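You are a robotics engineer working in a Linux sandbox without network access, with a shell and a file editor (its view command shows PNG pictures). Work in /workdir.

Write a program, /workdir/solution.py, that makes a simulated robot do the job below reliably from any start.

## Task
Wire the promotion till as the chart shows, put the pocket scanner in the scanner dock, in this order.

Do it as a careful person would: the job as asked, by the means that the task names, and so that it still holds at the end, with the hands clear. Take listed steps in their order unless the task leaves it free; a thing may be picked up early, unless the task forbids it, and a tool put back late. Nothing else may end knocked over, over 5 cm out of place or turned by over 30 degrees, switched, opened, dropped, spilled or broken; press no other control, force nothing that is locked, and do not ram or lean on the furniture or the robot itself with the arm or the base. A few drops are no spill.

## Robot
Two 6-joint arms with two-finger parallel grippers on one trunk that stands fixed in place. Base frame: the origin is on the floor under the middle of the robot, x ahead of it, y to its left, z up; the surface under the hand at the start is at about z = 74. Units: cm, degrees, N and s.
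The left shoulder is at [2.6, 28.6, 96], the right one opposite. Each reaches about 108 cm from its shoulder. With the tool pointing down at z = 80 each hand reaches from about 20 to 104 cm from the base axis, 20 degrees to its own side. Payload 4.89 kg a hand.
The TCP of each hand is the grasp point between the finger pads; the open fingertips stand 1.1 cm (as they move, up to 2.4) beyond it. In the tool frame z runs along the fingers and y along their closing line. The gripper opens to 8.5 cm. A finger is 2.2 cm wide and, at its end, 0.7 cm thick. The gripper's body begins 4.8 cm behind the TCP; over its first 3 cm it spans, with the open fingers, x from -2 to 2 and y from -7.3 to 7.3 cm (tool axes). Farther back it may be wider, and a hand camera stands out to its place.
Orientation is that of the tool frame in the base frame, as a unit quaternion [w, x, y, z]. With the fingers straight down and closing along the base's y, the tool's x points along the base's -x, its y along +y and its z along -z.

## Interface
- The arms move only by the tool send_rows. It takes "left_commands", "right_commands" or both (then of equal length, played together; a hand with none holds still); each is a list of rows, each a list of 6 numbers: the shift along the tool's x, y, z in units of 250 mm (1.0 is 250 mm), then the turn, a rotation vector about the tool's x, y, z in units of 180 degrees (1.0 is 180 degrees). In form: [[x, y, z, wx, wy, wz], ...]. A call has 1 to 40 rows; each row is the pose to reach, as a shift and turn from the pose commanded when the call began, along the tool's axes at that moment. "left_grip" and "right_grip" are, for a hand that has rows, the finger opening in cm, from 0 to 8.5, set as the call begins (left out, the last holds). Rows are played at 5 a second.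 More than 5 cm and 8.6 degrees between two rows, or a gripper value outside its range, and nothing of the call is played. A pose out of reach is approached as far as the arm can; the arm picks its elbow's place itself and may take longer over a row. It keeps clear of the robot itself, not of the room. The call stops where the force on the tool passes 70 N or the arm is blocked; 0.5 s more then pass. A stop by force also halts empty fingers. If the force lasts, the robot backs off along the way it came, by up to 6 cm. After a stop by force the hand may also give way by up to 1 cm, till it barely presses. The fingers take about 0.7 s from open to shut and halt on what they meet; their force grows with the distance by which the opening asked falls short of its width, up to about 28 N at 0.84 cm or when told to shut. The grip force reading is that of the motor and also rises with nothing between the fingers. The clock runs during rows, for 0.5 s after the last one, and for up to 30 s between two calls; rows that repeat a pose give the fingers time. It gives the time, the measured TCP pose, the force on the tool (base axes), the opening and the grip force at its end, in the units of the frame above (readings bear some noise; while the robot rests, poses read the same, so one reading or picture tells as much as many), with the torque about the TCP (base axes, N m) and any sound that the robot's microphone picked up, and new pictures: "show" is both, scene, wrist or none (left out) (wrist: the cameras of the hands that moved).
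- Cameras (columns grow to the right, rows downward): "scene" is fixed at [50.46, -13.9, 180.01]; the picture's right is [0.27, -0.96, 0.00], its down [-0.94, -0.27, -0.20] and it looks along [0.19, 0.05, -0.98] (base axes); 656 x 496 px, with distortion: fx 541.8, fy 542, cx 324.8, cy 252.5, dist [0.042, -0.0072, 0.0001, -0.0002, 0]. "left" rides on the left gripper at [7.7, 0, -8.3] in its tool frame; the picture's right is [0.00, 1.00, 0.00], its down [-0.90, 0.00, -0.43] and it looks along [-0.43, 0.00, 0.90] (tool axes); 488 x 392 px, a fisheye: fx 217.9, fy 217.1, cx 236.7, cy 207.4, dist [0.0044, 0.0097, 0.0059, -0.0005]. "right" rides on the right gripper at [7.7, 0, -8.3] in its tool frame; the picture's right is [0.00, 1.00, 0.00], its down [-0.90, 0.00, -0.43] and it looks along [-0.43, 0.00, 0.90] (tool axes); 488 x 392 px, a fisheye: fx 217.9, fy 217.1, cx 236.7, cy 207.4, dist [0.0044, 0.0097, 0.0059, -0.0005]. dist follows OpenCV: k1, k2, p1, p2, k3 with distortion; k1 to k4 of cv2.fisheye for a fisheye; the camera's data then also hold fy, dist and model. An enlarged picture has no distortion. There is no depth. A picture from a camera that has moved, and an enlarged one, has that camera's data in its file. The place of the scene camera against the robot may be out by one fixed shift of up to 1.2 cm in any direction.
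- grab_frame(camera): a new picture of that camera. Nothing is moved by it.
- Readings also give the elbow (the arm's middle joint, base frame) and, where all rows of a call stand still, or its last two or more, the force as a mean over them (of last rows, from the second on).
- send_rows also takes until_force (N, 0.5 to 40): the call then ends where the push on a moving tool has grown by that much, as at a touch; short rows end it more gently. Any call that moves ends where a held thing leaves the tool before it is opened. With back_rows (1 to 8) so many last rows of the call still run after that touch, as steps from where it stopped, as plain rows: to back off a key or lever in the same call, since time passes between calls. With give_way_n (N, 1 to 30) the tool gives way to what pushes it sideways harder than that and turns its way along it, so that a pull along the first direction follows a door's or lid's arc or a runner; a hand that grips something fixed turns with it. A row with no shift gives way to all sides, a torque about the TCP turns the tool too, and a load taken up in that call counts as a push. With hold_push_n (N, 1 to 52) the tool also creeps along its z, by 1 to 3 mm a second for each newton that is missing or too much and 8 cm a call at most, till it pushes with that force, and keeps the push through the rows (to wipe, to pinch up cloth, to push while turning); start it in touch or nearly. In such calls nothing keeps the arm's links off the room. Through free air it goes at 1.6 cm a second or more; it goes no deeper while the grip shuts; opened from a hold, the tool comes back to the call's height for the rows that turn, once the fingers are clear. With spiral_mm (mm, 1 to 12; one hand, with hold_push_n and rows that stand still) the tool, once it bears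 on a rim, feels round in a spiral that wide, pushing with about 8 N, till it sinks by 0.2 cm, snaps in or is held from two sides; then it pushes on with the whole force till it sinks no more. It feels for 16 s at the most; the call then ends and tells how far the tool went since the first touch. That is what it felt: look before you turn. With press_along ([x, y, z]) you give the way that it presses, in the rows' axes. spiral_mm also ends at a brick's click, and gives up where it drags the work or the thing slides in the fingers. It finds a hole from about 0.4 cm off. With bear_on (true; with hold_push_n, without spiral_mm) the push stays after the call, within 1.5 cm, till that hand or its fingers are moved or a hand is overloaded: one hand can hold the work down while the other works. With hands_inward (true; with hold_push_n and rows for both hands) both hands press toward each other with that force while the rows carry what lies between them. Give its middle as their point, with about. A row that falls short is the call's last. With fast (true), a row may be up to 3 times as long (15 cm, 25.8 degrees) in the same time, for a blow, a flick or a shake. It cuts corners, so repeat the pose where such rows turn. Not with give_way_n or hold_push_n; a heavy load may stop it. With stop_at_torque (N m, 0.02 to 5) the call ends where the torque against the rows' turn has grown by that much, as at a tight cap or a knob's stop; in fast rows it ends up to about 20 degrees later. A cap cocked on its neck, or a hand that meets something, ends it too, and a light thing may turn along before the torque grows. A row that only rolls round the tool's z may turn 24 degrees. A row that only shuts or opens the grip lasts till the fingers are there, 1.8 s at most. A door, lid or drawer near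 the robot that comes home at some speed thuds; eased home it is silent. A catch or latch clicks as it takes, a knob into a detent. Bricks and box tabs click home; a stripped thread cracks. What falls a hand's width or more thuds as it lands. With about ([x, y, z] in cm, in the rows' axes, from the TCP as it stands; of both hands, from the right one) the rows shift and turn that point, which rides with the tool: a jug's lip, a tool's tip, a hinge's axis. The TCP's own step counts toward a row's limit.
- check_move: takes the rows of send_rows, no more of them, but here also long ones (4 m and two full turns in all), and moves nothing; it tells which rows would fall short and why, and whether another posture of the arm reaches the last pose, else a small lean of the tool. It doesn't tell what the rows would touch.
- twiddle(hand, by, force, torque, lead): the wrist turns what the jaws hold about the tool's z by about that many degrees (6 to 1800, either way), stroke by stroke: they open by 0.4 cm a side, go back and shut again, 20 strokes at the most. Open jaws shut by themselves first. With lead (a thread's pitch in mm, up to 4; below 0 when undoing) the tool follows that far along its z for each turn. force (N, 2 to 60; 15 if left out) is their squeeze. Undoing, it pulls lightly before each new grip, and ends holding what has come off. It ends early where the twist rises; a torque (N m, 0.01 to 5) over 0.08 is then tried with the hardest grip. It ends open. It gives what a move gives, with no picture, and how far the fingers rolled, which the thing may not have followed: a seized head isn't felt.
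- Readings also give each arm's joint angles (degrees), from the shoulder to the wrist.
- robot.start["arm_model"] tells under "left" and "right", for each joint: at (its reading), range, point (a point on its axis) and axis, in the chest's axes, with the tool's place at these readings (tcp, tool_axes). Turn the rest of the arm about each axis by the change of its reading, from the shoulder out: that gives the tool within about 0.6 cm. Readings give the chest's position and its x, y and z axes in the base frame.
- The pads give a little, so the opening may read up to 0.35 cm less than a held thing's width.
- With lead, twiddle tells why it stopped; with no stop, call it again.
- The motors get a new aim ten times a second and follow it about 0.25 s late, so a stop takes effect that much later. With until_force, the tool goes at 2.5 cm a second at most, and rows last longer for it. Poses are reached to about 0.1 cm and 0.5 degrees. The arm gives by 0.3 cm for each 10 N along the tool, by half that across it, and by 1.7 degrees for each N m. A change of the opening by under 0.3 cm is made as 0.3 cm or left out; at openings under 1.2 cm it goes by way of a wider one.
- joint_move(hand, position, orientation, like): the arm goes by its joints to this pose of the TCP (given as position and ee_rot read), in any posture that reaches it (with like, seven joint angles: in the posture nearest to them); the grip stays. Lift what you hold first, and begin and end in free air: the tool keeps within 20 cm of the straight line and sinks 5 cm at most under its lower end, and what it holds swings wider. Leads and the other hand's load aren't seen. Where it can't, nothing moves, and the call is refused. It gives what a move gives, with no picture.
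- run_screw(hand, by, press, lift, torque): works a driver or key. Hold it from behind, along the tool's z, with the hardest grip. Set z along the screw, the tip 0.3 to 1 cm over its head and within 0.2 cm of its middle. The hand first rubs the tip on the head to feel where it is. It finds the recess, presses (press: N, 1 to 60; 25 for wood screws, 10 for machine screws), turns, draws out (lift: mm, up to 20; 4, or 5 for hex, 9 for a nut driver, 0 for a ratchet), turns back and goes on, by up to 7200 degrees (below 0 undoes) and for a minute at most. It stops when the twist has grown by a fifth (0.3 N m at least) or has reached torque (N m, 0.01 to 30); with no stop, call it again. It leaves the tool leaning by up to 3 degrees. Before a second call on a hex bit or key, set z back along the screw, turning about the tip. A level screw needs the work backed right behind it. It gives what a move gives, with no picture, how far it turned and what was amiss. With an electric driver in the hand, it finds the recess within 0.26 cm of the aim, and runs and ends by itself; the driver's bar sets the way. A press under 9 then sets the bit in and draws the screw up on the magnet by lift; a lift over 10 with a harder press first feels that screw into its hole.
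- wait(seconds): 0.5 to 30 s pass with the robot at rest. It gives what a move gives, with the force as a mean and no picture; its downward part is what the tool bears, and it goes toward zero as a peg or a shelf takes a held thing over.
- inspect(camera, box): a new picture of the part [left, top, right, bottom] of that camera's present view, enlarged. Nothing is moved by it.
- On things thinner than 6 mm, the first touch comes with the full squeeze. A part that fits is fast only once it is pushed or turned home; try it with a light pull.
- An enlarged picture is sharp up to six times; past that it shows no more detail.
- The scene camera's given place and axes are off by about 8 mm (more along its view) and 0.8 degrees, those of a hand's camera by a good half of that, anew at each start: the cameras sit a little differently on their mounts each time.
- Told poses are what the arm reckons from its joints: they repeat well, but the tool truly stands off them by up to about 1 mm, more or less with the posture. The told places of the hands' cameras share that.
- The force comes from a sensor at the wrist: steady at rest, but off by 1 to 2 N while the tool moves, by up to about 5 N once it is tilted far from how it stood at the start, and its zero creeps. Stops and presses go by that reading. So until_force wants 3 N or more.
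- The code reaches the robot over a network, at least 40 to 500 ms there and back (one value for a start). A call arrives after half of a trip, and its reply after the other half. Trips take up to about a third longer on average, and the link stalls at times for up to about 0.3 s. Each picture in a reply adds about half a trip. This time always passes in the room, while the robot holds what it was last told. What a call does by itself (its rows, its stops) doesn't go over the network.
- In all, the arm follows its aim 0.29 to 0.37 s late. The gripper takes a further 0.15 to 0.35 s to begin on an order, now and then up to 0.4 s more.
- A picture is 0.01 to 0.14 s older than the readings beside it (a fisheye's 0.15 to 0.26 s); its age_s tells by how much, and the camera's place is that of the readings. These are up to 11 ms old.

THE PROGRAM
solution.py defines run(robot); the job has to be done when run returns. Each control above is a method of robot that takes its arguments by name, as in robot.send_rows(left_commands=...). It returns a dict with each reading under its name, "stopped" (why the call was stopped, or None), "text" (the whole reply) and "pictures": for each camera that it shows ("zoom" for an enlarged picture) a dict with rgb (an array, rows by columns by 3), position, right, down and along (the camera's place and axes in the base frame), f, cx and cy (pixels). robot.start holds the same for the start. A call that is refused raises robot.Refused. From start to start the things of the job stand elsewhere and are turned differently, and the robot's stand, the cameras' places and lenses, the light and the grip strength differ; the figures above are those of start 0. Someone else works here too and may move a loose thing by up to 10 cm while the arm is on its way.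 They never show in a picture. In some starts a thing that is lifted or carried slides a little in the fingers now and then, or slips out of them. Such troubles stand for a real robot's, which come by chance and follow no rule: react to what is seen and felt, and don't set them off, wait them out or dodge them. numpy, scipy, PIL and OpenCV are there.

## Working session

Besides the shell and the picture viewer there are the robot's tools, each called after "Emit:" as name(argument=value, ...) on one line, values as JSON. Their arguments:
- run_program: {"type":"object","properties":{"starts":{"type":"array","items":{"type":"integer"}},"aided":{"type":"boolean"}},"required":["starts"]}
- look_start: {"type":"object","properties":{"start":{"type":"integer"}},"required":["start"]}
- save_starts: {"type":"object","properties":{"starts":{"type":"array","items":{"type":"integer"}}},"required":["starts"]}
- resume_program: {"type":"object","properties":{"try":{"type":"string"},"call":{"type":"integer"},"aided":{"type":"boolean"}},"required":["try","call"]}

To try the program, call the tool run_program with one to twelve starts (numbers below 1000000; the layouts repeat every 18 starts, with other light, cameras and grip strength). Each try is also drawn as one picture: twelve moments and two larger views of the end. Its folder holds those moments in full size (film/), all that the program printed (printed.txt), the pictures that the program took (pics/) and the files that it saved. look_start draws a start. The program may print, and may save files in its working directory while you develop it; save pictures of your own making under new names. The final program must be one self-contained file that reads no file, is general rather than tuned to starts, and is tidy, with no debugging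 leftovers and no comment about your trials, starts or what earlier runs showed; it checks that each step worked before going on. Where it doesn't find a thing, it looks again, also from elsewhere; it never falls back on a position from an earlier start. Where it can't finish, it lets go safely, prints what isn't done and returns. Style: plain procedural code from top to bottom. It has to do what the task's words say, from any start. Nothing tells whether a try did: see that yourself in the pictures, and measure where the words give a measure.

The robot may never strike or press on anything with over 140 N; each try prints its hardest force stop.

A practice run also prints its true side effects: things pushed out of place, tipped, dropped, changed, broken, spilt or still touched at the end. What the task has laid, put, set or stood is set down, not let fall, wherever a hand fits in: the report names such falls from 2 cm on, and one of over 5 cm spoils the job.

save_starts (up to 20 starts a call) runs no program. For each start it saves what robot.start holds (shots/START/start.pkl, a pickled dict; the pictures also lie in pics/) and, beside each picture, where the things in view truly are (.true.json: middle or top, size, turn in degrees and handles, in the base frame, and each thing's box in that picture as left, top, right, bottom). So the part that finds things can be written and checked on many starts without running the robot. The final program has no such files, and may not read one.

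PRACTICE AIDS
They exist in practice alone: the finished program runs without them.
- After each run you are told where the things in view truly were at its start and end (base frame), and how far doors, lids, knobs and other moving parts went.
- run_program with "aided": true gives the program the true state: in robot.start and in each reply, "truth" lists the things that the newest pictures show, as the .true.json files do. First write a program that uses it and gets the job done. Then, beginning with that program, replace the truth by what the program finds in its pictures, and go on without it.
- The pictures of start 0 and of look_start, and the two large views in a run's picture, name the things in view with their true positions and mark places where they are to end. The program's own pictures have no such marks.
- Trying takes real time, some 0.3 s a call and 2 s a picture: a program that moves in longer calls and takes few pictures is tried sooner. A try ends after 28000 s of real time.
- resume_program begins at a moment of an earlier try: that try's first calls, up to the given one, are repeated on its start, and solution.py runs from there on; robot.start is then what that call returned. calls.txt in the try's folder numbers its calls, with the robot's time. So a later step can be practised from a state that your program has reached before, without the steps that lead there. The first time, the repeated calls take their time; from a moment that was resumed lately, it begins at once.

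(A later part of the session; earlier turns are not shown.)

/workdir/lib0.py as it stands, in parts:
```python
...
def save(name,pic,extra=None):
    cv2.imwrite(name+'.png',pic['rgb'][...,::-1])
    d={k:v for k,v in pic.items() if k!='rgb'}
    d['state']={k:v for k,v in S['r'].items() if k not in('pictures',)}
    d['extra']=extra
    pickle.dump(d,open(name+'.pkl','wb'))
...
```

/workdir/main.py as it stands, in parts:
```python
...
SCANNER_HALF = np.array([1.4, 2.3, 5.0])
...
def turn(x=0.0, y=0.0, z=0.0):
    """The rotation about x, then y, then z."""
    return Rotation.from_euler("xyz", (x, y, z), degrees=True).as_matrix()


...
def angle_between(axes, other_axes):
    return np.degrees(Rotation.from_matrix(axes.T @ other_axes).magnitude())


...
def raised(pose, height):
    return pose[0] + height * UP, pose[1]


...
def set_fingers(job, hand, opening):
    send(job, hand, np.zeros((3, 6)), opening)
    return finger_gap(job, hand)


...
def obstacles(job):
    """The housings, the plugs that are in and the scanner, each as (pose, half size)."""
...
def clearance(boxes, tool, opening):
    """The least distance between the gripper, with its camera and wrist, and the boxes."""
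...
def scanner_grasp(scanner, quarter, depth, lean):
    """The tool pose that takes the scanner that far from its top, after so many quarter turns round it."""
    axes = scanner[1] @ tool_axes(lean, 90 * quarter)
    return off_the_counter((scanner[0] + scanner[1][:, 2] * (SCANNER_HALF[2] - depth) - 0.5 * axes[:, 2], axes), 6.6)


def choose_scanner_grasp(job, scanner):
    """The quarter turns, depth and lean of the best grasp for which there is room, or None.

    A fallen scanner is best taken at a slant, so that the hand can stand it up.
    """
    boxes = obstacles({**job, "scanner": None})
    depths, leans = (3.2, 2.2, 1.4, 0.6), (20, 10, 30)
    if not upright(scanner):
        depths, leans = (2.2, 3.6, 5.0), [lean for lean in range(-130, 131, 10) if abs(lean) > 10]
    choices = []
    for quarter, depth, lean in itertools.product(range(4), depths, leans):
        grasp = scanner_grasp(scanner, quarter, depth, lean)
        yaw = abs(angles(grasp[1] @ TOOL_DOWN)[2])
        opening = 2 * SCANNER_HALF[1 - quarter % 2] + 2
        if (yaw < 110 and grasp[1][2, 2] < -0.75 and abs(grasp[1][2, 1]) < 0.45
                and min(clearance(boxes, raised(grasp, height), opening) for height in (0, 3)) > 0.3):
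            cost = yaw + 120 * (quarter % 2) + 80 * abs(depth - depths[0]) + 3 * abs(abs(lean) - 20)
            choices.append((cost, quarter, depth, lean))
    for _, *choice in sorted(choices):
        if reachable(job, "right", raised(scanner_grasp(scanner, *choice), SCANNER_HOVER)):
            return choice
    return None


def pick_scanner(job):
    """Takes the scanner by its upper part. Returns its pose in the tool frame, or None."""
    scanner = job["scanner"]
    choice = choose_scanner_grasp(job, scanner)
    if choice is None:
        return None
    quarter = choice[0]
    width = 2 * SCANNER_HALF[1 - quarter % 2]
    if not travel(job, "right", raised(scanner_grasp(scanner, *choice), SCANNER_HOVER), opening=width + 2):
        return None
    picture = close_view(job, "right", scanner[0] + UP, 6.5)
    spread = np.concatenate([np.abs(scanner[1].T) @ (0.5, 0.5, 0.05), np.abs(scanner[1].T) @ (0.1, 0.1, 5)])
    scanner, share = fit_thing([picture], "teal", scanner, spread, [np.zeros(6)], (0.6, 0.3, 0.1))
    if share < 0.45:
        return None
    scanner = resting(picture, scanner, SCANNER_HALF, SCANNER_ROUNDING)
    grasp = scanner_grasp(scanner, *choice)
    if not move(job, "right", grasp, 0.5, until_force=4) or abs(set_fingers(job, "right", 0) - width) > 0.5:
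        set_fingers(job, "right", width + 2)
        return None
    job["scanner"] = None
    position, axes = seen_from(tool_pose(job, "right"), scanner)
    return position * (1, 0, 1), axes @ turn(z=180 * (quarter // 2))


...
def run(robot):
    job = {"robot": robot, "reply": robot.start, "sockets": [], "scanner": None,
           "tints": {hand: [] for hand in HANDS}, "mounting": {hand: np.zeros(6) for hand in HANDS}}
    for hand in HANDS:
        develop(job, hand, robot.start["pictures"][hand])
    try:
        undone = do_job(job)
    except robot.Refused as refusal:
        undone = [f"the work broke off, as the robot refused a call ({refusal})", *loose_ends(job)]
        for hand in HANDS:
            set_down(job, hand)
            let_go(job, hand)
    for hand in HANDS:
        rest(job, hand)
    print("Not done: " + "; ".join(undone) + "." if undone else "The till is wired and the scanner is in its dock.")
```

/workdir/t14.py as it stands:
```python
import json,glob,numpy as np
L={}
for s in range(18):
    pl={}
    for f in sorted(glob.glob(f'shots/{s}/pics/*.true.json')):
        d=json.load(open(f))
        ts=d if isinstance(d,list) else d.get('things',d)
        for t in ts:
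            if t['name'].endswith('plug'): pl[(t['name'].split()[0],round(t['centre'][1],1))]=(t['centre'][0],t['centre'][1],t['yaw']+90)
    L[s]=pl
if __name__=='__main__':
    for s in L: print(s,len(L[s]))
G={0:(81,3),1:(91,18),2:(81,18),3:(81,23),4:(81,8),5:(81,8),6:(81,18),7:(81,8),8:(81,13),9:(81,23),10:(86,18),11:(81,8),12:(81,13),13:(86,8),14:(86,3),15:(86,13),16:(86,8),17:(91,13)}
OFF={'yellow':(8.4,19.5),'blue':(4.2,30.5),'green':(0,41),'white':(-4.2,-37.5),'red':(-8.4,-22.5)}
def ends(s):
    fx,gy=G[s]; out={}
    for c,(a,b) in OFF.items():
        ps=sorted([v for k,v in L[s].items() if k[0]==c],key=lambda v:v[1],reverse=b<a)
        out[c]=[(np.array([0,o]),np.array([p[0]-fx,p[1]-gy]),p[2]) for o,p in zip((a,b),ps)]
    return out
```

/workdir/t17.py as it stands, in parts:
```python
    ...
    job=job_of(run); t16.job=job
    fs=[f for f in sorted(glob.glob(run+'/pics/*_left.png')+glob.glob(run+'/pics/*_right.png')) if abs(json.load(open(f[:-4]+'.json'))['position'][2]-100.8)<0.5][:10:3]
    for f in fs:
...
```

Emit:
run_program(starts=[87,105,123,74,92,75,76,77,80,84,85,81])

```text
start 87: the program ran to its end; ended at 905 s after 520 calls; force stops 0; side effects: none; picture: runs/019_start87/film.png
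truly, at the start (base frame, cm): yellow lead middle [67.9, 27.5, 74.5]; yellow plug middle [75.2, 23.3, 74.6], turned -79.0 degrees; yellow plug middle [72.9, 33.8, 74.6], turned -83.0 degrees; blue lead middle [68.6, 32.1, 74.3]; blue plug middle [73.5, 18.2, 74.6], turned -98.0 degrees; blue plug middle [81.4, 42.2, 74.6], turned -105.0 degrees; green lead middle [65.9, 33.1, 74.3]; green plug middle [80.7, 14.7, 74.6], turned -84.0 degrees; green plug middle [75.3, 55.3, 74.6], turned -78.0 degrees; white lead middle [74.2, -21.7, 74.3]; white plug middle [77.4, -1.0, 74.6], turned -74.0 degrees; white plug middle [86.8, -32.9, 74.6], turned -74.0 degrees; red lead middle [70.7, -3.8, 74.3]; red plug middle [76.0, 4.1, 74.6], turned -82.0 degrees; red plug middle [78.1, -9.8, 74.6], turned -82.0 degrees; pocket scanner middle [78.2, -34.7, 79.0], turned -56.0 degrees
truly, at the end (base frame, cm): yellow lead middle [78.5, 26.9, 76.6]; yellow plug middle [84.8, 21.3, 77.0], turned -90.0 degrees; yellow plug middle [84.8, 32.4, 77.0], turned -90.0 degrees; blue lead middle [75.5, 30.6, 75.4]; blue plug middle [84.6, 17.2, 77.0], turned -90.0 degrees; blue plug middle [84.6, 43.5, 77.0], turned -90.0 degrees; green lead middle [74.1, 32.8, 75.0]; green plug middle [84.6, 13.0, 77.0], turned -90.0 degrees; green plug middle [84.6, 54.0, 77.0], turned -90.0 degrees; white lead middle [75.5, -10.0, 75.3]; white plug middle [84.5, 8.7, 77.1], turned -90.0 degrees; white plug middle [84.5, -24.5, 77.0], turned -90.0 degrees; red lead middle [78.2, -2.5, 76.5]; red plug middle [84.6, 4.6, 77.0], turned -90.0 degrees; red plug middle [84.5, -9.5, 77.0], turned -90.0 degrees; pocket scanner middle [90.6, -24.4, 81.6], turned -90.0 degrees

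start 105: the program ran to its end; ended at 998 s after 550 calls; force stops 0; side effects: none; picture: runs/019_start105/film.png
truly, at the start (base frame, cm): yellow lead middle [67.9, 27.5, 74.5]; yellow plug middle [75.2, 23.3, 74.6], turned -79.0 degrees; yellow plug middle [72.9, 33.8, 74.6], turned -83.0 degrees; blue lead middle [68.6, 32.1, 74.3]; blue plug middle [73.5, 18.2, 74.6], turned -98.0 degrees; blue plug middle [81.4, 42.2, 74.6], turned -105.0 degrees; green lead middle [65.9, 33.1, 74.3]; green plug middle [80.7, 14.7, 74.6], turned -84.0 degrees; green plug middle [75.3, 55.3, 74.6], turned -78.0 degrees; white lead middle [74.2, -21.7, 74.3]; white plug middle [77.4, -1.0, 74.6], turned -74.0 degrees; white plug middle [86.8, -32.9, 74.6], turned -74.0 degrees; red lead middle [70.7, -3.8, 74.3]; red plug middle [76.0, 4.1, 74.6], turned -82.0 degrees; red plug middle [78.1, -9.8, 74.6], turned -82.0 degrees; pocket scanner middle [78.2, -34.7, 79.0], turned -56.0 degrees
truly, at the end (base frame, cm): yellow lead middle [78.5, 26.9, 76.5]; yellow plug middle [84.8, 21.3, 77.0], turned -90.0 degrees; yellow plug middle [84.8, 32.4, 77.0], turned -90.0 degrees; blue lead middle [75.5, 30.6, 75.4]; blue plug middle [84.6, 17.2, 77.0], turned -90.0 degrees; blue plug middle [84.6, 43.5, 77.0], turned -90.0 degrees; green lead middle [74.1, 32.8, 75.0]; green plug middle [84.6, 13.0, 77.0], turned -90.0 degrees; green plug middle [84.6, 54.0, 77.0], turned -90.0 degrees; white lead middle [75.5, -10.0, 75.3]; white plug middle [84.5, 8.7, 77.1], turned -90.0 degrees; white plug middle [84.5, -24.5, 77.0], turned -90.0 degrees; red lead middle [78.2, -2.5, 76.4]; red plug middle [84.6, 4.5, 77.0], turned -90.0 degrees; red plug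 middle [84.5, -9.5, 77.0], turned -90.0 degrees; pocket scanner middle [90.6, -24.7, 81.6], turned -90.0 degrees

start 123: the program ran to its end; ended at 963 s after 553 calls; force stops 0; side effects: none; picture: runs/019_start123/film.png
truly, at the start (base frame, cm): yellow lead middle [67.9, 27.5, 74.5]; yellow plug middle [75.2, 23.3, 74.6], turned -79.0 degrees; yellow plug middle [72.9, 33.8, 74.6], turned -83.0 degrees; blue lead middle [68.6, 32.1, 74.3]; blue plug middle [73.5, 18.2, 74.6], turned -98.0 degrees; blue plug middle [81.4, 42.2, 74.6], turned -105.0 degrees; green lead middle [65.9, 33.1, 74.3]; green plug middle [80.7, 14.7, 74.6], turned -84.0 degrees; green plug middle [75.3, 55.3, 74.6], turned -78.0 degrees; white lead middle [74.2, -21.7, 74.3]; white plug middle [77.4, -1.0, 74.6], turned -74.0 degrees; white plug middle [86.8, -32.9, 74.6], turned -74.0 degrees; red lead middle [70.7, -3.8, 74.3]; red plug middle [76.0, 4.1, 74.6], turned -82.0 degrees; red plug middle [78.1, -9.8, 74.6], turned -82.0 degrees; pocket scanner middle [78.2, -34.7, 79.0], turned -56.0 degrees
truly, at the end (base frame, cm): yellow lead middle [78.5, 26.9, 76.6]; yellow plug middle [84.8, 21.4, 77.0], turned -90.0 degrees; yellow plug middle [84.8, 32.4, 77.0], turned -90.0 degrees; blue lead middle [75.5, 30.6, 75.4]; blue plug middle [84.6, 17.2, 77.0], turned -90.0 degrees; blue plug middle [84.6, 43.5, 77.0], turned -90.0 degrees; green lead middle [74.1, 32.7, 75.0]; green plug middle [84.6, 13.0, 77.0], turned -90.0 degrees; green plug middle [84.6, 54.0, 77.0], turned -90.0 degrees; white lead middle [75.5, -10.0, 75.3]; white plug middle [84.5, 8.7, 77.1], turned -90.0 degrees; white plug middle [84.5, -24.5, 77.0], turned -90.0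 degrees; red lead middle [78.2, -2.5, 76.4]; red plug middle [84.6, 4.6, 77.0], turned -90.0 degrees; red plug middle [84.5, -9.5, 77.0], turned -90.0 degrees; pocket scanner middle [90.7, -24.7, 81.6], turned -90.0 degrees

start 74: the program ran to its end; ended at 939 s after 520 calls; force stops 0; side effects: none; picture: runs/019_start74/film.png
truly, at the start (base frame, cm): yellow lead middle [69.0, 36.4, 74.3]; yellow plug middle [75.1, 30.7, 74.6], turned -91.0 degrees; yellow plug middle [75.3, 41.8, 74.6], turned -91.0 degrees; blue lead middle [62.8, 39.2, 74.3]; blue plug middle [68.7, 24.5, 74.6], turned -103.0 degrees; blue plug middle [74.6, 50.0, 74.6], turned -103.0 degrees; green lead middle [61.0, 38.6, 74.3]; green plug middle [75.4, 19.8, 74.6], turned -84.0 degrees; green plug middle [70.6, 60.5, 74.6], turned -80.0 degrees; white lead middle [64.5, -14.1, 74.3]; white plug middle [71.5, 4.0, 74.6], turned -81.0 degrees; white plug middle [76.7, -29.0, 74.6], turned -81.0 degrees; red lead middle [67.1, 2.1, 74.3]; red plug middle [72.0, 10.2, 74.6], turned -79.0 degrees; red plug middle [74.7, -3.6, 74.6], turned -79.0 degrees; pocket scanner middle [75.0, -10.6, 79.0], turned -109.0 degrees
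truly, at the end (base frame, cm): yellow lead middle [73.5, 31.9, 76.7]; yellow plug middle [79.7, 26.4, 77.0], turned -90.0 degrees; yellow plug middle [79.7, 37.5, 77.0], turned -90.0 degrees; blue lead middle [70.4, 35.6, 75.4]; blue plug middle [79.6, 22.2, 77.0], turned -90.0 degrees; blue plug middle [79.6, 48.5, 77.0], turned -90.0 degrees; green lead middle [69.0, 37.8, 74.9]; green plug middle [79.6, 18.0, 77.0], turned -90.0 degrees; green plug middle [79.6, 59.0, 77.0], turned -90.0 degrees; white lead middle [69.7, -2.9, 75.1]; white plug middle [79.6, 13.8, 77.0], turned -90.0 degrees; white plug middle [79.6, -19.5, 77.0], turned -90.0 degrees; red lead middle [73.4, 2.6, 75.7]; red plug middle [79.6, 9.6, 77.0], turned -90.0 degrees; red plug middle [79.6, -4.5, 77.0], turned -90.0 degrees; pocket scanner middle [85.6, -19.6, 81.6], turned -90.0 degrees

start 92: the program ran to its end; ended at 917 s after 536 calls; force stops 0; side effects: none; picture: runs/019_start92/film.png
truly, at the start (base frame, cm): yellow lead middle [69.0, 36.3, 74.3]; yellow plug middle [75.1, 30.7, 74.6], turned -91.0 degrees; yellow plug middle [75.4, 41.8, 74.6], turned -91.0 degrees; blue lead middle [62.9, 39.2, 74.3]; blue plug middle [68.7, 24.5, 74.6], turned -103.0 degrees; blue plug middle [74.6, 50.0, 74.6], turned -103.0 degrees; green lead middle [61.0, 38.5, 74.3]; green plug middle [75.4, 19.8, 74.6], turned -84.0 degrees; green plug middle [70.6, 60.5, 74.6], turned -80.0 degrees; white lead middle [64.5, -14.1, 74.3]; white plug middle [71.5, 3.9, 74.6], turned -81.0 degrees; white plug middle [76.7, -29.0, 74.6], turned -81.0 degrees; red lead middle [67.1, 2.0, 74.3]; red plug middle [72.0, 10.2, 74.6], turned -79.0 degrees; red plug middle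 [74.7, -3.7, 74.6], turned -79.0 degrees; pocket scanner middle [75.0, -10.6, 79.0], turned -109.0 degrees
truly, at the end (base frame, cm): yellow lead middle [73.5, 31.9, 76.7]; yellow plug middle [79.8, 26.4, 77.0], turned -90.0 degrees; yellow plug middle [79.8, 37.5, 77.0], turned -90.0 degrees; blue lead middle [70.5, 35.5, 75.4]; blue plug middle [79.6, 22.2, 77.0], turned -90.0 degrees; blue plug middle [79.6, 48.5, 77.0], turned -90.0 degrees; green lead middle [69.1, 37.8, 75.0]; green plug middle [79.6, 18.0, 77.0], turned -90.0 degrees; green plug middle [79.6, 59.0, 77.0], turned -90.0 degrees; white lead middle [69.7, -2.9, 75.1]; white plug middle [79.6, 13.7, 77.0], turned -90.0 degrees; white plug middle [79.5, -19.5, 77.0], turned -90.0 degrees; red lead middle [73.2, 2.5, 76.4]; red plug middle [79.6, 9.5, 77.0], turned -90.0 degrees; red plug middle [79.5, -4.5, 77.0], turned -90.0 degrees; pocket scanner middle [85.6, -19.4, 81.6], turned -90.0 degrees

start 75: the program ran to its end; ended at 799 s after 511 calls; force stops 0; side effects: none; picture: runs/019_start75/film.png
truly, at the start (base frame, cm): yellow lead middle [66.0, 38.7, 74.3]; yellow plug middle [71.8, 32.6, 74.6], turned -95.0 degrees; yellow plug middle [72.6, 43.7, 74.6], turned -96.0 degrees; blue lead middle [65.3, 40.5, 74.3]; blue plug middle [75.9, 28.5, 74.6], turned -84.0 degrees; blue plug middle [72.8, 54.6, 74.6], turned -83.0 degrees; green lead middle [62.8, 44.5, 74.2]; green plug middle [75.3, 24.5, 74.6], turned -87.0 degrees; green plug middle [73.4, 65.5, 74.6], turned -87.0 degrees; white lead middle [64.9, 0.9, 74.2]; white plug middle [72.8, 18.6, 74.6], turned -83.0 degrees; white plug middle [76.8, -14.5, 74.6], turned -83.0 degrees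; red lead middle [64.9, 3.1, 74.3]; red plug middle [71.4, 10.0, 74.6], turned -93.0 degrees; red plug middle [71.1, -4.2, 74.6], turned -91.0 degrees; pocket scanner middle [78.1, -24.7, 79.0], turned -95.0 degrees
truly, at the end (base frame, cm): yellow lead middle [73.5, 36.9, 76.7]; yellow plug middle [79.8, 31.4, 77.0], turned -90.0 degrees; yellow plug middle [79.8, 42.5, 77.0], turned -90.0 degrees; blue lead middle [70.7, 40.3, 75.3]; blue plug middle [79.6, 27.2, 77.0], turned -90.0 degrees; blue plug middle [79.6, 53.5, 77.0], turned -90.0 degrees; green lead middle [67.4, 43.4, 75.0]; green plug middle [79.6, 23.0, 77.0], turned -90.0 degrees; green plug middle [79.6, 64.0, 77.0], turned -90.0 degrees; white lead middle [69.7, 2.0, 75.1]; white plug middle [79.6, 18.8, 77.0], turned -90.0 degrees; white plug middle [79.5, -14.5, 77.0], turned -90.0 degrees; red lead middle [73.2, 7.5, 76.5]; red plug middle [79.6, 14.5, 77.0], turned -90.0 degrees; red plug middle [79.5, 0.4, 77.0], turned -90.0 degrees; pocket scanner middle [85.7, -14.7, 81.6], turned -90.0 degrees

start 76: the program ran to its end; ended at 936 s after 555 calls; force stops 0; side effects: none; picture: runs/019_start76/film.png
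truly, at the start (base frame, cm): yellow lead middle [64.4, 21.1, 74.3]; yellow plug middle [71.0, 16.0, 74.6], turned -86.0 degrees; yellow plug middle [70.2, 27.1, 74.6], turned -86.0 degrees; blue lead middle [60.9, 24.5, 74.5]; blue plug middle [71.0, 11.5, 74.6], turned -89.0 degrees; blue plug middle [68.6, 37.8, 74.6], turned -89.0 degrees; green lead middle [61.5, 28.5, 74.2]; green plug middle [72.2, 7.9, 74.6], turned -91.0 degrees; green plug middle [73.2, 48.8, 74.6], turned -91.0 degrees; white lead middle [60.6, -15.5, 74.2]; white plug middle [66.5, 2.9, 74.6], turned -77.0 degrees; white plug middle [73.7, -29.6, 74.6], turned -77.0 degrees; red lead middle [65.5, -10.2, 74.3]; red plug middle [70.6, -2.2, 74.6], turned -81.0 degrees; red plug middle [72.9, -16.2, 74.6], turned -81.0 degrees; pocket scanner middle [76.4, -7.4, 79.0], turned -2.0 degrees
truly, at the end (base frame, cm): yellow lead middle [73.5, 21.9, 76.6]; yellow plug middle [79.8, 16.4, 77.0], turned -90.0 degrees; yellow plug middle [79.8, 27.5, 77.0], turned -90.0 degrees; blue lead middle [70.7, 25.3, 75.3]; blue plug middle [79.6, 12.2, 77.0], turned -90.0 degrees; blue plug middle [79.6, 38.5, 77.0], turned -90.0 degrees; green lead middle [67.6, 28.6, 74.9]; green plug middle [79.6, 8.0, 77.0], turned -90.0 degrees; green plug middle [79.6, 49.0, 77.0], turned -90.0 degrees; white lead middle [69.7, -12.9, 75.1]; white plug middle [79.6, 3.7, 77.0], turned -90.0 degrees; white plug middle [79.5, -29.5, 77.0], turned -90.0 degrees; red lead middle [73.2, -7.5, 76.5]; red plug middle [79.6, -0.4, 77.0], turned -90.0 degrees; red plug middle [79.5, -14.5, 77.0], turned -90.0 degrees; pocket scanner middle [85.6, -29.5, 81.6], turned -90.0 degrees

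start 77: the program ran to its end; ended at 1016 s after 545 calls; force stops 0; side effects: none; picture: runs/019_start77/film.png
truly, at the start (base frame, cm): yellow lead middle [62.6, 25.2, 74.3]; yellow plug middle [67.7, 18.6, 74.6], turned -101.0 degrees; yellow plug middle [69.8, 29.4, 74.6], turned -101.0 degrees; blue lead middle [58.9, 26.7, 74.1]; blue plug middle [68.2, 13.9, 74.6], turned -88.0 degrees; blue plug middle [67.8, 40.1, 74.6], turned -86.0 degrees; green lead middle [59.3, 28.4, 74.1]; green plug middle [68.6, 8.0, 74.6], turned -94.0 degrees; green plug middle [72.9, 48.8, 74.6], turned -93.0 degrees; white lead middle [62.9, -13.3, 74.2]; white plug middle [73.1, 3.0, 74.6], turned -92.0 degrees; white plug middle [72.1, -30.3, 74.6], turned -92.0 degrees; red lead middle [66.6, -11.0, 74.3]; red plug middle [71.5, -2.8, 74.6], turned -78.0 degrees; red plug middle [74.3, -16.6, 74.6], turned -78.0 degrees; pocket scanner middle [72.2, -23.5, 79.0], turned -164.0 degrees
truly, at the end (base frame, cm): yellow lead middle [73.5, 21.9, 76.6]; yellow plug middle [79.8, 16.3, 77.0], turned -90.0 degrees; yellow plug middle [79.8, 27.5, 77.0], turned -90.0 degrees; blue lead middle [70.5, 25.3, 75.4]; blue plug middle [79.6, 12.2, 77.0], turned -90.0 degrees; blue plug middle [79.6, 38.4, 77.0], turned -90.0 degrees; green lead middle [69.1, 28.8, 75.0]; green plug middle [79.6, 8.0, 77.0], turned -90.0 degrees; green plug middle [79.6, 49.0, 77.0], turned -90.0 degrees; white lead middle [69.7, -12.9, 75.1]; white plug middle [79.6, 3.7, 77.0], turned -90.0 degrees; white plug middle [79.5, -29.5, 77.0], turned -90.0 degrees; red lead middle [73.2, -7.5, 76.5]; red plug middle [79.6, -0.4, 77.0], turned -90.0 degrees; red plug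 middle [79.5, -14.5, 77.0], turned -90.0 degrees; pocket scanner middle [85.6, -29.4, 81.6], turned -90.0 degrees

start 80: the program ran to its end; ended at 799 s after 514 calls; force stops 0; side effects: none; picture: runs/019_start80/film.png
truly, at the start (base frame, cm): yellow lead middle [63.9, 25.8, 74.5]; yellow plug middle [71.7, 22.6, 74.6], turned -71.0 degrees; yellow plug middle [67.9, 33.1, 74.6], turned -71.0 degrees; blue lead middle [67.0, 30.4, 74.3]; blue plug middle [75.4, 16.9, 74.6], turned -92.0 degrees; blue plug middle [76.5, 43.1, 74.6], turned -92.0 degrees; green lead middle [54.1, 31.2, 68.5]; green plug middle [65.1, 13.3, 75.0], turned -87.0 degrees; green plug middle [59.9, 55.3, 74.7], turned -52.0 degrees; white lead middle [63.8, -7.8, 74.2]; white plug middle [72.8, 9.3, 74.6], turned -87.0 degrees; white plug middle [74.3, -24.0, 74.6], turned -87.0 degrees; red lead middle [64.4, -6.0, 74.3]; red plug middle [69.6, 2.0, 74.6], turned -81.0 degrees; red plug middle [71.8, -11.9, 74.6], turned -81.0 degrees; pocket scanner middle [72.8, -3.3, 79.0], turned 71.0 degrees
truly, at the end (base frame, cm): yellow lead middle [73.5, 26.9, 76.6]; yellow plug middle [79.8, 21.4, 77.0], turned -90.0 degrees; yellow plug middle [79.8, 32.5, 77.0], turned -90.0 degrees; blue lead middle [70.8, 30.3, 75.3]; blue plug middle [79.6, 17.2, 77.0], turned -90.0 degrees; blue plug middle [79.6, 43.5, 77.0], turned -90.0 degrees; green lead middle [67.6, 33.7, 74.9]; green plug middle [79.6, 13.0, 77.0], turned -90.0 degrees; green plug middle [79.6, 54.0, 77.0], turned -90.0 degrees; white lead middle [69.7, -7.9, 75.1]; white plug middle [79.6, 8.7, 77.0], turned -90.0 degrees; white plug middle [79.5, -24.5, 77.0], turned -90.0 degrees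; red lead middle [73.2, -2.5, 76.5]; red plug middle [79.6, 4.5, 77.0], turned -90.0 degrees; red plug middle [79.5, -9.5, 77.0], turned -90.0 degrees; pocket scanner middle [85.6, -24.5, 81.6], turned 91.0 degrees

start 84: the program ran to its end; ended at 949 s after 522 calls; force stops 0; side effects: none; picture: runs/019_start84/film.png
truly, at the start (base frame, cm): yellow lead middle [66.3, 28.4, 74.3]; yellow plug middle [73.9, 24.9, 74.6], turned -73.0 degrees; yellow plug middle [70.7, 35.5, 74.6], turned -73.0 degrees; blue lead middle [64.9, 30.6, 74.3]; blue plug middle [76.5, 19.7, 74.6], turned -78.0 degrees; blue plug middle [70.9, 45.4, 74.6], turned -78.0 degrees; green lead middle [57.1, 37.0, 72.2]; green plug middle [65.3, 15.1, 74.7], turned -101.0 degrees; green plug middle [71.2, 55.5, 74.6], turned -94.0 degrees; white lead middle [59.9, -8.0, 74.2]; white plug middle [65.9, 10.3, 74.6], turned -78.0 degrees; white plug middle [72.9, -22.3, 74.6], turned -78.0 degrees; red lead middle [65.4, -9.0, 74.3]; red plug middle [67.0, 0.3, 74.6], turned -57.0 degrees; red plug middle [74.6, -11.5, 74.6], turned -57.0 degrees; pocket scanner middle [80.8, -0.6, 79.0], turned 128.0 degrees
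truly, at the end (base frame, cm): yellow lead middle [73.5, 26.9, 76.6]; yellow plug middle [79.8, 21.4, 77.0], turned -90.0 degrees; yellow plug middle [79.8, 32.5, 77.0], turned -90.0 degrees; blue lead middle [70.7, 30.3, 75.3]; blue plug middle [79.6, 17.2, 77.0], turned -90.0 degrees; blue plug middle [79.6, 43.5, 77.0], turned -90.0 degrees; green lead middle [67.6, 33.8, 75.0]; green plug middle [79.6, 13.0, 77.0], turned -90.0 degrees; green plug middle [79.6, 54.0, 77.0], turned -90.0 degrees; white lead middle [69.7, -7.9, 75.1]; white plug middle [79.6, 8.7, 77.0], turned -90.0 degrees; white plug middle [79.5, -24.6, 77.0], turned -90.0 degrees; red lead middle [73.2, -2.5, 76.5]; red plug middle [79.6, 4.6, 77.0], turned -90.0 degrees; red plug middle [79.5, -9.5, 77.0], turned -90.0 degrees; pocket scanner middle [85.6, -24.6, 81.6], turned 90.0 degrees

start 85: the program ran to its end; ended at 965 s after 537 calls; force stops 0; side effects: none; picture: runs/019_start85/film.png
truly, at the start (base frame, cm): yellow lead middle [70.8, 27.5, 74.3]; yellow plug middle [74.7, 20.2, 74.6], turned -110.0 degrees; yellow plug middle [78.6, 30.6, 74.6], turned -110.0 degrees; blue lead middle [70.2, 25.9, 74.3]; blue plug middle [78.3, 12.2, 74.6], turned -94.0 degrees; blue plug middle [80.1, 38.4, 74.6], turned -94.0 degrees; green lead middle [67.3, 28.0, 74.2]; green plug middle [78.4, 7.2, 74.6], turned -91.0 degrees; green plug middle [79.2, 48.2, 74.6], turned -91.0 degrees; white lead middle [72.9, -21.5, 74.2]; white plug middle [81.3, -4.1, 74.6], turned -87.0 degrees; white plug middle [83.9, -37.3, 74.6], turned -85.0 degrees; red lead middle [72.0, -6.7, 74.5]; red plug middle [78.1, -0.1, 74.6], turned -93.0 degrees; red plug middle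 [78.9, -12.8, 74.6], turned -83.0 degrees; pocket scanner middle [80.0, -22.6, 79.0], turned 49.0 degrees
truly, at the end (base frame, cm): yellow lead middle [78.5, 21.9, 76.6]; yellow plug middle [84.8, 16.3, 77.0], turned -90.0 degrees; yellow plug middle [84.8, 27.5, 77.0], turned -90.0 degrees; blue lead middle [75.7, 25.3, 75.3]; blue plug middle [84.6, 12.1, 77.0], turned -90.0 degrees; blue plug middle [84.6, 38.5, 77.0], turned -90.0 degrees; green lead middle [73.5, 28.3, 74.9]; green plug middle [84.6, 8.0, 77.0], turned -90.0 degrees; green plug middle [84.6, 49.0, 77.0], turned -90.0 degrees; white lead middle [76.4, -12.9, 75.5]; white plug middle [84.6, 3.7, 77.0], turned -90.0 degrees; white plug middle [84.5, -29.5, 76.9], turned -90.0 degrees; red lead middle [78.2, -7.5, 76.1]; red plug middle [84.6, -0.4, 77.0], turned -90.0 degrees; red plug middle [84.5, -14.5, 77.0], turned -90.0 degrees; pocket scanner middle [90.7, -29.6, 81.6], turned 90.0 degrees

start 81: the program ran to its end; ended at 801 s after 511 calls; force stops 0; side effects: none; picture: runs/019_start81/film.png
truly, at the start (base frame, cm): yellow lead middle [65.6, 43.3, 74.3]; yellow plug middle [67.3, 35.1, 74.6], turned -127.0 degrees; yellow plug middle [73.9, 44.1, 74.6], turned -127.0 degrees; blue lead middle [63.7, 39.7, 74.3]; blue plug middle [73.1, 26.9, 74.6], turned -88.0 degrees; blue plug middle [72.3, 53.1, 74.6], turned -88.0 degrees; green lead middle [59.5, 40.0, 74.1]; green plug middle [75.5, 22.8, 74.6], turned -76.0 degrees; green plug middle [65.8, 62.6, 74.6], turned -76.0 degrees; white lead middle [62.9, 0.1, 74.2]; white plug middle [68.8, 18.4, 74.6], turned -78.0 degrees; white plug middle [76.0, -14.1, 74.6], turned -78.0 degrees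; red lead middle [65.5, 3.1, 74.3]; red plug middle [73.3, 8.6, 74.6], turned -102.0 degrees; red plug middle [70.2, -5.1, 74.6], turned -102.0 degrees; pocket scanner middle [83.3, -25.4, 79.0], turned 25.0 degrees
truly, at the end (base frame, cm): yellow lead middle [73.5, 37.0, 76.6]; yellow plug middle [79.8, 31.4, 77.0], turned -90.0 degrees; yellow plug middle [79.8, 42.5, 77.0], turned -90.0 degrees; blue lead middle [70.7, 40.3, 75.3]; blue plug middle [79.6, 27.2, 77.0], turned -90.0 degrees; blue plug middle [79.6, 53.5, 77.0], turned -90.0 degrees; green lead middle [68.5, 43.5, 74.9]; green plug middle [79.6, 23.0, 77.0], turned -90.0 degrees; green plug middle [79.6, 64.0, 77.0], turned -90.0 degrees; white lead middle [69.7, 2.1, 75.1]; white plug middle [79.6, 18.7, 77.0], turned -90.0 degrees; white plug middle [79.5, -14.5, 77.0], turned -90.0 degrees; red lead middle [73.2, 7.5, 76.5]; red plug middle [79.6, 14.5, 77.0], turned -90.0 degrees; red plug middle [79.6, 0.4, 77.0], turned -90.0 degrees; pocket scanner middle [85.5, -14.4, 81.6], turned 90.0 degrees
```

```bash
cd /workdir && python3 brief.py runs/019_start*/printed.txt | grep -v "^The till" | sed -E 's/ ;[0-9]+ [A-Za-z]+\/[a-z] ok/./g' | cut -c1-700; echo; for n in 87 105 123; do grep -E "SCAN socket/white ->|sticks_out white|pop" runs/019_start$n/printed.txt | grep -v -E "measure|find_plug|carry|plug_in" | cut -c1-150 | tail -9; echo; done
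```

```text
== 019_start105
 |6 park:N ;80 printer/r........ ;380 dock/w |24 MISS-1.01 chk(dock/w)None.. |6 docked:T
== 019_start123
 |6 park:N ;80 printer/r........ ;382 dock/w |24 MISS-0.95 chk(dock/w)None ;423 dock/w |24 ok. |6 docked:T
== 019_start74
 |6 park:N ;79 printer/r.......... |6 docked:T
== 019_start75
 |6 park:N ;79 dock/w.......... |6 docked:T
== 019_start76
 |4 pick:N |4 pick:N |4 pick:N |4 pick:N |6 park:N clear:F ;80 PRINT/r.......... |6 docked:T
== 019_start77
 |6 park:N ;80 PRINT/r. ;166 CARD/y |5 SIDLET ok....... ;420 BELL/g |24 ok chk(BELL/g)0.19 |24 MISS-0.18 AGAIN chk(BELL/g)0.12 chk(BELL/g)0.11 MISS-0.1 AGAIN |6 docked:T
== 019_start80
 |6 park:N ;80 printer/r... ;228 reader/y |5 ok...... |6 docked:T
== 019_start81
 |6 park:N ;80 dock/w... ;228 CARD/y |5 ok...... |6 docked:T
== 019_start84
 |6 park:N ;79 printer/r.......... |6 docked:T
== 019_start85
 |6 park:N ;84 PRINT/r ;139 dock/w |24 ok chk(dock/w)0.21 MISS-0.1 AGAIN......... |6 docked:T
== 019_start87
 |6 park:N ;80 printer/r... ;228 reader/y |24 ok...... |6 docked:T
== 019_start92
 |6 park:N ;94 printer/r.......... |6 docked:T

[416|713]   fit061 sticks_out white <[ 84.49 -24.43  77.  ] [ 0.6  1.1 -0.1]> share 0.87 n3 0.1s 
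[416|713] wire_end the scanner dock/white the till's SCAN socket/white -> None 
[443|764] push_home left the till's SCAN socket/white -> True rel [0.1  0.01 0.04] heldy 0.04
[450|776]   fit069 sticks_out white <[84.76  8.81 77.01] [ 0.3  3.2 -0. ]> share 0.99 n3 0.1s 
[450|776] sticks_out left the till's SCAN socket/white -> -0.05 
[478|823]   fit076 sticks_out white <[84.79  8.82 77.01] [1.  3.  0.1]> share 0.98 n3 0.1s 
[478|823] sticks_out left the till's SCAN socket/white -> -0.09 
[491|849]   fit079 sticks_out white <[ 84.46 -24.45  77.  ] [ 0.5  1.1 -0.1]> share 0.89 n3 0.1s 

[417|748]   fit064 sticks_out white <[ 84.41 -24.75  77.  ] [-16.2   0.5  -1.7]> share 0.48 n3 0.1s 
[448|802]   fit071 sticks_out white <[ 84.54 -24.71  77.  ] [0.5 0.8 0.1]> share 0.89 n3 0.1s 
[448|802] wire_end the scanner dock/white the till's SCAN socket/white -> None 
[474|853] push_home left the till's SCAN socket/white -> True rel [0.01 0.03 0.02] heldy 0.10
[481|865]   fit078 sticks_out white <[84.56  8.77 77.01] [-0.5  2.6 -0. ]> share 0.99 n3 0.1s 
[481|865] sticks_out left the till's SCAN socket/white -> -0.04 
[509|915]   fit085 sticks_out white <[84.58  8.75 77.01] [-0.4  2.5 -0. ]> share 0.99 n3 0.1s 
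[509|915] sticks_out left the till's SCAN socket/white -> -0.06 
[522|941]   fit088 sticks_out white <[ 84.57 -24.72  77.  ] [0.6 0.7 0.1]> share 0.95 n3 0.1s 

[419|721]   fit064 sticks_out white <[ 84.29 -24.89  77.  ] [ 1.3 -3.1 -0.4]> share 0.48 n3 0.1s 
[450|772]   fit071 sticks_out white <[ 84.52 -24.74  77.  ] [-0.   0.8 -0. ]> share 0.92 n3 0.1s 
[450|772] wire_end the scanner dock/white the till's SCAN socket/white -> None 
[476|822] push_home left the till's SCAN socket/white -> True rel [ 0.03 -0.01  0.04] heldy 0.07
[483|834]   fit080 sticks_out white <[84.57  8.75 77.01] [ 0.5  3.2 -0.1]> share 0.98 n3 0.1s 
[483|834] sticks_out left the till's SCAN socket/white -> -0.06 
[511|882]   fit087 sticks_out white <[84.58  8.75 77.01] [ 1.1  2.6 -0. ]> share 0.99 n3 0.1s 
[511|882] sticks_out left the till's SCAN socket/white -> -0.07 
[524|907]   fit090 sticks_out white <[ 84.53 -24.71  77.  ] [0.1 0.6 0. ]> share 0.94 n3 0.1s 
```

```bash
cd /workdir && grep -E "scanner|send" runs/019_start76/printed.txt | grep -v -E "dock/white|check_move|  fit[0-9]+ fit_sc|spot_sc|top_up|find_scanner" | sed -n '1,30p' | cut -c1-170; echo; grep -E "scanner|send" runs/018_start58/printed.txt | grep -v -E "dock/white|check_move|  fit[0-9]+ fit_sc|spot_sc|top_up|find_scanner" | sed -n '1,5p' | cut -c1-170; echo; for n in 105 123; do grep -E "^\[(38[0-9]|39[0-9]|40[0-7])\|" runs/019_start$n/printed.txt | grep -v -E "lower_onto|find_plug|plug_in|pick_plug|fit_lying" | cut -c1-170; done
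```

```text
[87|138] fit_scanner [75.33 -7.18 79.  ] -> (<[76.55 -7.34 79.04] [  0.    0.1 -92.6]>, 0.95) 
[88|138] choose_scanner_grasp -> (0, 3.20, 20) 
[91|145]   fit002 pick_scanner teal <[76.59 -7.38 79.03] [ -0.    0.2 -91.7]> share 0.86 n1 0.0s 
[92|148]    send right 4 ['STOP13 the force on the tool '] at [76.65, -7.14, 83.75] F [0.4, 1.7, 0.0] gap 6.61 0.0
[93|150] pick_scanner -> None 
[100|161] fit_scanner [75.63 -7.48 79.  ] -> (<[76.59 -7.38 78.98] [-0.  -0.1 87.4]>, 0.94) 
[101|161] choose_scanner_grasp -> (2, 3.20, 20) 
[104|169]   fit004 pick_scanner teal <[76.58 -7.44 78.98] [-0.  -0.2 88.3]> share 0.87 n1 0.2s 
[105|172]    send right 4 ['STOP12 the force on the tool '] at [76.61, -7.24, 83.85] F [-0.5, 1.0, 0.8] gap 6.61 0.1
[106|173] pick_scanner -> None 
[113|185] fit_scanner [75.63 -7.48 79.  ] -> (<[76.59 -7.37 78.99] [-0.  -0.1 87.5]>, 0.95) 
[114|185] choose_scanner_grasp -> (2, 3.20, 20) 
[117|192]   fit006 pick_scanner teal <[76.58 -7.43 78.98] [-0.  -0.2 88.4]> share 0.88 n1 0.0s 
[118|195]    send right 4 ['STOP12 the force on the tool '] at [76.64, -7.15, 83.75] F [-0.6, 2.7, -0.4] gap 6.61 0.1
[119|197] pick_scanner -> None 
[126|208] fit_scanner [75.63 -7.48 79.  ] -> (<[76.6  -7.38 78.96] [ -0.    0.1 -92.6]>, 0.94) 
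[127|208] choose_scanner_grasp -> (0, 3.20, 20) 
[130|215]   fit008 pick_scanner teal <[76.56 -7.47 78.96] [ -0.    0.2 -92.1]> share 0.90 n1 0.0s 
[131|219]    send right 4 ['STOP12 the force on the tool '] at [76.61, -7.23, 83.87] F [0.3, 0.6, 1.0] gap 6.65 0.0
[132|220] pick_scanner -> None 
[139|232] fit_scanner [75.63 -7.48 79.  ] -> (<[76.61 -7.36 78.97] [ -0.    0.1 -92.6]>, 0.95) 
[140|232] choose_scanner_grasp -> (1, 3.20, 20) 
[143|236]   fit010 pick_scanner teal <[76.69 -7.37 78.97] [ -0.1   0.1 -92.4]> share 0.95 n1 0.1s 
[144|241]    send right 4 [] at [76.54, -7.36, 81.27] F [-0.2, 0.7, 0.3] gap 4.83 0.0
[145|243] pick_scanner -> <[ 0.66 -0.    2.18] [159.9   0.3 -90.1]> 
[146|243]   fit011 fit_held_scanner teal <[76.72 -7.22 78.92] [ -0.1   0.3 -92.3]> share 0.84 n1 0.0s 
[146|243]   fit012 fit_held_scanner teal <[76.72 -7.22 78.93] [ -0.3   0.4 -92.2]> share 0.83 n12 0.6s 
[146|243] fit_held_scanner -> <[ 0.66 -0.    2.18] [159.9   0.3 -90.1]> 
[150|263] carry_scanner -> True 
[151|263]   fit013 fit_held_scanner teal <[ 91.09 -44.32  82.32] [  -1.1    0.4 -179.5]> share 0.83 n1 0.1s 

[87|138] fit_scanner [74.98 -7.59 79.  ] -> (<[76.36 -7.5  79.  ] [-0.   0.  87.7]>, 0.94) 
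[88|138] choose_scanner_grasp -> (3, 3.20, 20) 
[91|142]   fit002 pick_scanner teal <[76.39 -7.51 78.99] [ 0.   0.  87.5]> share 0.96 n1 0.0s 
[92|147]    send right 4 [] at [76.27, -7.54, 81.28] F [-1.3, 0.4, -0.2] gap 4.84 0.0
[93|149] pick_scanner -> <[0.65 0.   2.14] [160.1  -0.1 -90.1]> 

[380|686] measure_socket right the scanner dock/white -> True <[ 85.94 -24.72  77.  ] [0.  0.  0.2]>
[392|699] hover_over_plug right white -> <[ 86.86 -33.15  74.62] [-0.3  0.9 17.4]> 
[396|704]    send right 5 [] at [85.68, -33.56, 76.79] F [0.7, 0.9, -0.6] gap 2.31 0.0
[397|706] grip_plug right False -> <[-0.25  0.    2.5 ] [ 179.8  -25.1 -179.5]> 1.58
[402|716]   fit061 fit_held_plug white <[ 81.71 -24.8   76.85] [-0.3 -4.4  0.4]> share 0.32 n1 0.1s 
[402|716]   fit062 fit_held_plug white <[ 81.71 -24.8   76.85] [-0.3 -4.7  0.4]> share 0.34 n9 0.4s 
[402|716] fit_held_plug right white -> (<[-0.46 -0.09  2.75] [180.  -20.2 180. ]>, 0.34) 
[402|716] carry_plug right the scanner dock/white -> <[-0.25  0.    2.5 ] [ 179.8  -25.1 -179.5]> 
[404|722]    send right 24 ['STOP14 the force on the tool '] at [82.26, -24.75, 79.1] F [-0.4, 0.6, -0.6] gap 1.58 37.3
[404|722] push_home right the scanner dock/white -> False rel [-1.01 -0.01 -0.07] heldy 0.00
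[406|728]    send right 4 [] at [78.27, -24.72, 76.8] F [1.0, 0.7, 1.4] gap 1.58 36.2
[406|728] put_plug_down right the scanner dock/white -> None 
[382|662] measure_socket right the scanner dock/white -> True <[ 85.9 -24.7  77. ] [ 0.   0.  -0.1]>
[394|674] hover_over_plug right white -> <[ 86.82 -33.12  74.62] [-0.1  0.8 17.6]> 
[398|679]    send right 5 [] at [85.63, -33.48, 76.79] F [-0.4, 0.6, 1.1] gap 2.36 0.1
[399|681] grip_plug right False -> <[-0.24 -0.    2.49] [-179.9  -25.1  179.8]> 1.6
[404|690]   fit061 fit_held_plug white <[ 81.49 -24.7   76.82] [-0.3 -3.7 -0. ]> share 0.31 n1 0.1s 
[404|690]   fit062 fit_held_plug white <[ 81.54 -24.7   76.75] [-0.3 -1.8 -0. ]> share 0.32 n9 0.4s 
[404|690] fit_held_plug right white -> (<[-0.22 -0.05  2.75] [-180.   -23.3  180. ]>, 0.32) 
[404|690] carry_plug right the scanner dock/white -> <[-0.24 -0.    2.49] [-179.9  -25.1  179.8]> 
[406|696]    send right 24 ['STOP15 the force on the tool '] at [82.29, -24.7, 79.16] F [-1.4, 0.0, -0.1] gap 1.6 35.2
[406|696] push_home right the scanner dock/white -> False rel [-0.95 -0.03 -0.  ] heldy -0.00
```

```bash
cd /workdir && python3 - <<'E'
from PIL import Image, ImageDraw
import os,glob
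d='runs/019_start76'
al=sorted(a for a in os.listdir(d+'/pics') if a.endswith('png'))
i=[k for k,a in enumerate(al) if a.endswith('_right.png')][1]
fs=[d+'/pics/'+a for a in al[i:i+4]]
print(fs)
W=400;im=Image.new('RGB',(4*W,W))
for k,f in enumerate(fs):
    p=Image.open(f).convert('RGB'); p.thumbnail((W,W)); im.paste(p,(k*W,0))
im.save('/tmp/m.png')
s=open('main.py').read()
def rep(a,b):
    global s
    assert s.count(a)==1,(a,s.count(a))
    s=s.replace(a,b)
rep('''        if (yaw < 110 and grasp[1][2, 2] < -0.75 and abs(grasp[1][2, 1]) < 0.45
                and min(clearance(boxes, raised(grasp, height), opening) for height in (0, 3)) > 0.3):
            cost = yaw + 120 * (quarter % 2) + 80 * abs(depth - depths[0]) + 3 * abs(abs(lean) - 20)
            choices.append((cost, quarter, depth, lean))
''','''        if yaw > 110 or grasp[1][2, 2] > -0.75 or abs(grasp[1][2, 1]) > 0.45:
            continue
        room = min(clearance(boxes, raised(grasp, height), opening) for height in (0, 1.5, 3))
        failures = sum(np.linalg.norm(grasp[0] - position) < 2.5 and angle_between(grasp[1], axes) < 25
                       for position, axes in job["failed grasps"])
        cost = (yaw + 120 * (quarter % 2) + 80 * abs(depth - depths[0]) + 3 * abs(abs(lean) - 20)
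                + 300 * max(0.0, 0.9 - room) + 300 * failures)
        if room > 0.3:
            choices.append((cost, quarter, depth, lean))
''')
rep('''        set_fingers(job, "right", width + 2)
        return None
''','''        set_fingers(job, "right", width + 2)
        job["failed grasps"].append(grasp)
        return None
''')
rep('''"sockets": [], "scanner": None,
''','''"sockets": [], "scanner": None, "failed grasps": [],
''')
rep('''    A fallen scanner is best taken at a slant, so that the hand can stand it up.
''','''    A fallen scanner is best taken at a slant, so that the hand can stand it up. Tight grasps
    and those like one that has failed come last.
''')
open('main.py','w').write(s)
E
cat > t30.py <<'E'
import importlib.util,sys,json,glob,numpy as np,time
from t14 import G,OFF
def load(f):
    sp=importlib.util.spec_from_file_location(f[:-3],f); m=importlib.util.module_from_spec(sp); sp.loader.exec_module(m); m.reachable=lambda *a:True; return m
A,B=load('main_018.py'),load('main.py')
for s in range(18):
    fx,gy=G[s]; sock=[]
    for c,_,dev in B.CHART:
        for h,o in zip(('till',dev),OFF[c]): sock.append(dict(device=h,pose=(np.array([fx,gy+o,77.]),np.eye(3)),wired=False))
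    sc=None
    for f in glob.glob(f'shots/{s}/pics/*.true.json'):
        d=json.load(open(f)); ts=d if isinstance(d,list) else d.get('things',d)
        for t in ts:
            if 'scanner' in t['name']: sc=(np.array(t['centre'],float),B.turn(z=t['yaw']-90))
    job=dict(sockets=sock,scanner=None); job['failed grasps']=[]
    out=[]
    for m in (A,B):
        ch=m.choose_scanner_grasp(job,sc); g=m.scanner_grasp(sc,*ch)
        out.append((ch,round(min(m.clearance(m.obstacles(job),m.raised(g,h),2*m.SCANNER_HALF[1-ch[0]%2]+2) for h in (0,1.5,3)),2)))
    job['failed grasps'].append(g)
    print(s,sc[0][:2]-(fx,gy),out,B.choose_scanner_grasp(job,sc))
E
python3 t30.py
```

```text
['runs/019_start76/pics/104_right.png', 'runs/019_start76/pics/106_zoom.png', 'runs/019_start76/pics/108_zoom.png', 'runs/019_start76/pics/113_zoom.png']
0 [ -5.7 -47.3] [([0, 3.2, 20], np.float64(4.53)), ([0, 3.2, 20], np.float64(4.53))] [0, 0.6, 20]
1 [-11. -44.] [([0, 3.2, 20], np.float64(7.68)), ([0, 3.2, 20], np.float64(7.68))] [1, 3.2, 20]
2 [ -6.  -28.6] [([2, 3.2, 20], np.float64(3.11)), ([2, 3.2, 20], np.float64(3.11))] [3, 3.2, 20]
3 [ -2.9 -47.7] [([2, 3.2, 20], np.float64(2.8)), ([2, 3.2, 20], np.float64(2.8))] [3, 3.2, 20]
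4 [ -4.6 -15.4] [([0, 3.2, 20], np.float64(0.34)), ([1, 3.2, 20], np.float64(2.81))] [0, 3.2, 20]
5 [ -8.8 -31.5] [([2, 3.2, 20], np.float64(3.24)), ([2, 3.2, 20], np.float64(3.24))] [0, 3.2, 20]
6 [ -4.2 -26.5] [([3, 3.2, 20], np.float64(2.41)), ([3, 3.2, 20], np.float64(2.41))] [3, 0.6, 20]
7 [  5.7 -47.7] [([0, 3.2, 20], np.float64(4.34)), ([0, 3.2, 20], np.float64(4.34))] [2, 3.2, 20]
8 [ -8.2 -16.3] [([0, 3.2, 20], np.float64(5.38)), ([0, 3.2, 20], np.float64(5.38))] [1, 3.2, 20]
9 [  2.3 -48.4] [([0, 3.2, 20], np.float64(3.77)), ([0, 3.2, 20], np.float64(3.77))] [1, 3.2, 20]
10 [ -7.1 -49.1] [([2, 3.2, 20], np.float64(5.18)), ([2, 3.2, 20], np.float64(5.18))] [3, 3.2, 20]
11 [ -4.8 -16. ] [([2, 3.2, 20], np.float64(1.58)), ([2, 3.2, 20], np.float64(1.58))] [1, 3.2, 20]
12 [ -0.2 -13.6] [([3, 1.4, 20], np.float64(0.44)), ([3, 0.6, 10], np.float64(0.92))] [3, 0.6, 10]
13 [ -6.  -30.6] [([0, 3.2, 20], np.float64(2.11)), ([0, 3.2, 20], np.float64(2.11))] [1, 3.2, 20]
14 [  3.6 -49. ] [([0, 3.2, 20], np.float64(3.52)), ([0, 3.2, 20], np.float64(3.52))] [3, 3.2, 20]
15 [ -7.8 -47.7] [([2, 3.2, 20], np.float64(8.47)), ([2, 3.2, 20], np.float64(8.47))] [1, 3.2, 20]
16 [-15.2 -32.1] [([0, 3.2, 20], np.float64(12.14)), ([0, 3.2, 20], np.float64(12.14))] [3, 3.2, 20]
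17 [ -4.8 -31. ] [([2, 3.2, 20], np.float64(0.53)), ([1, 3.2, 20], np.float64(2.27))] [2, 3.2, 30]
```

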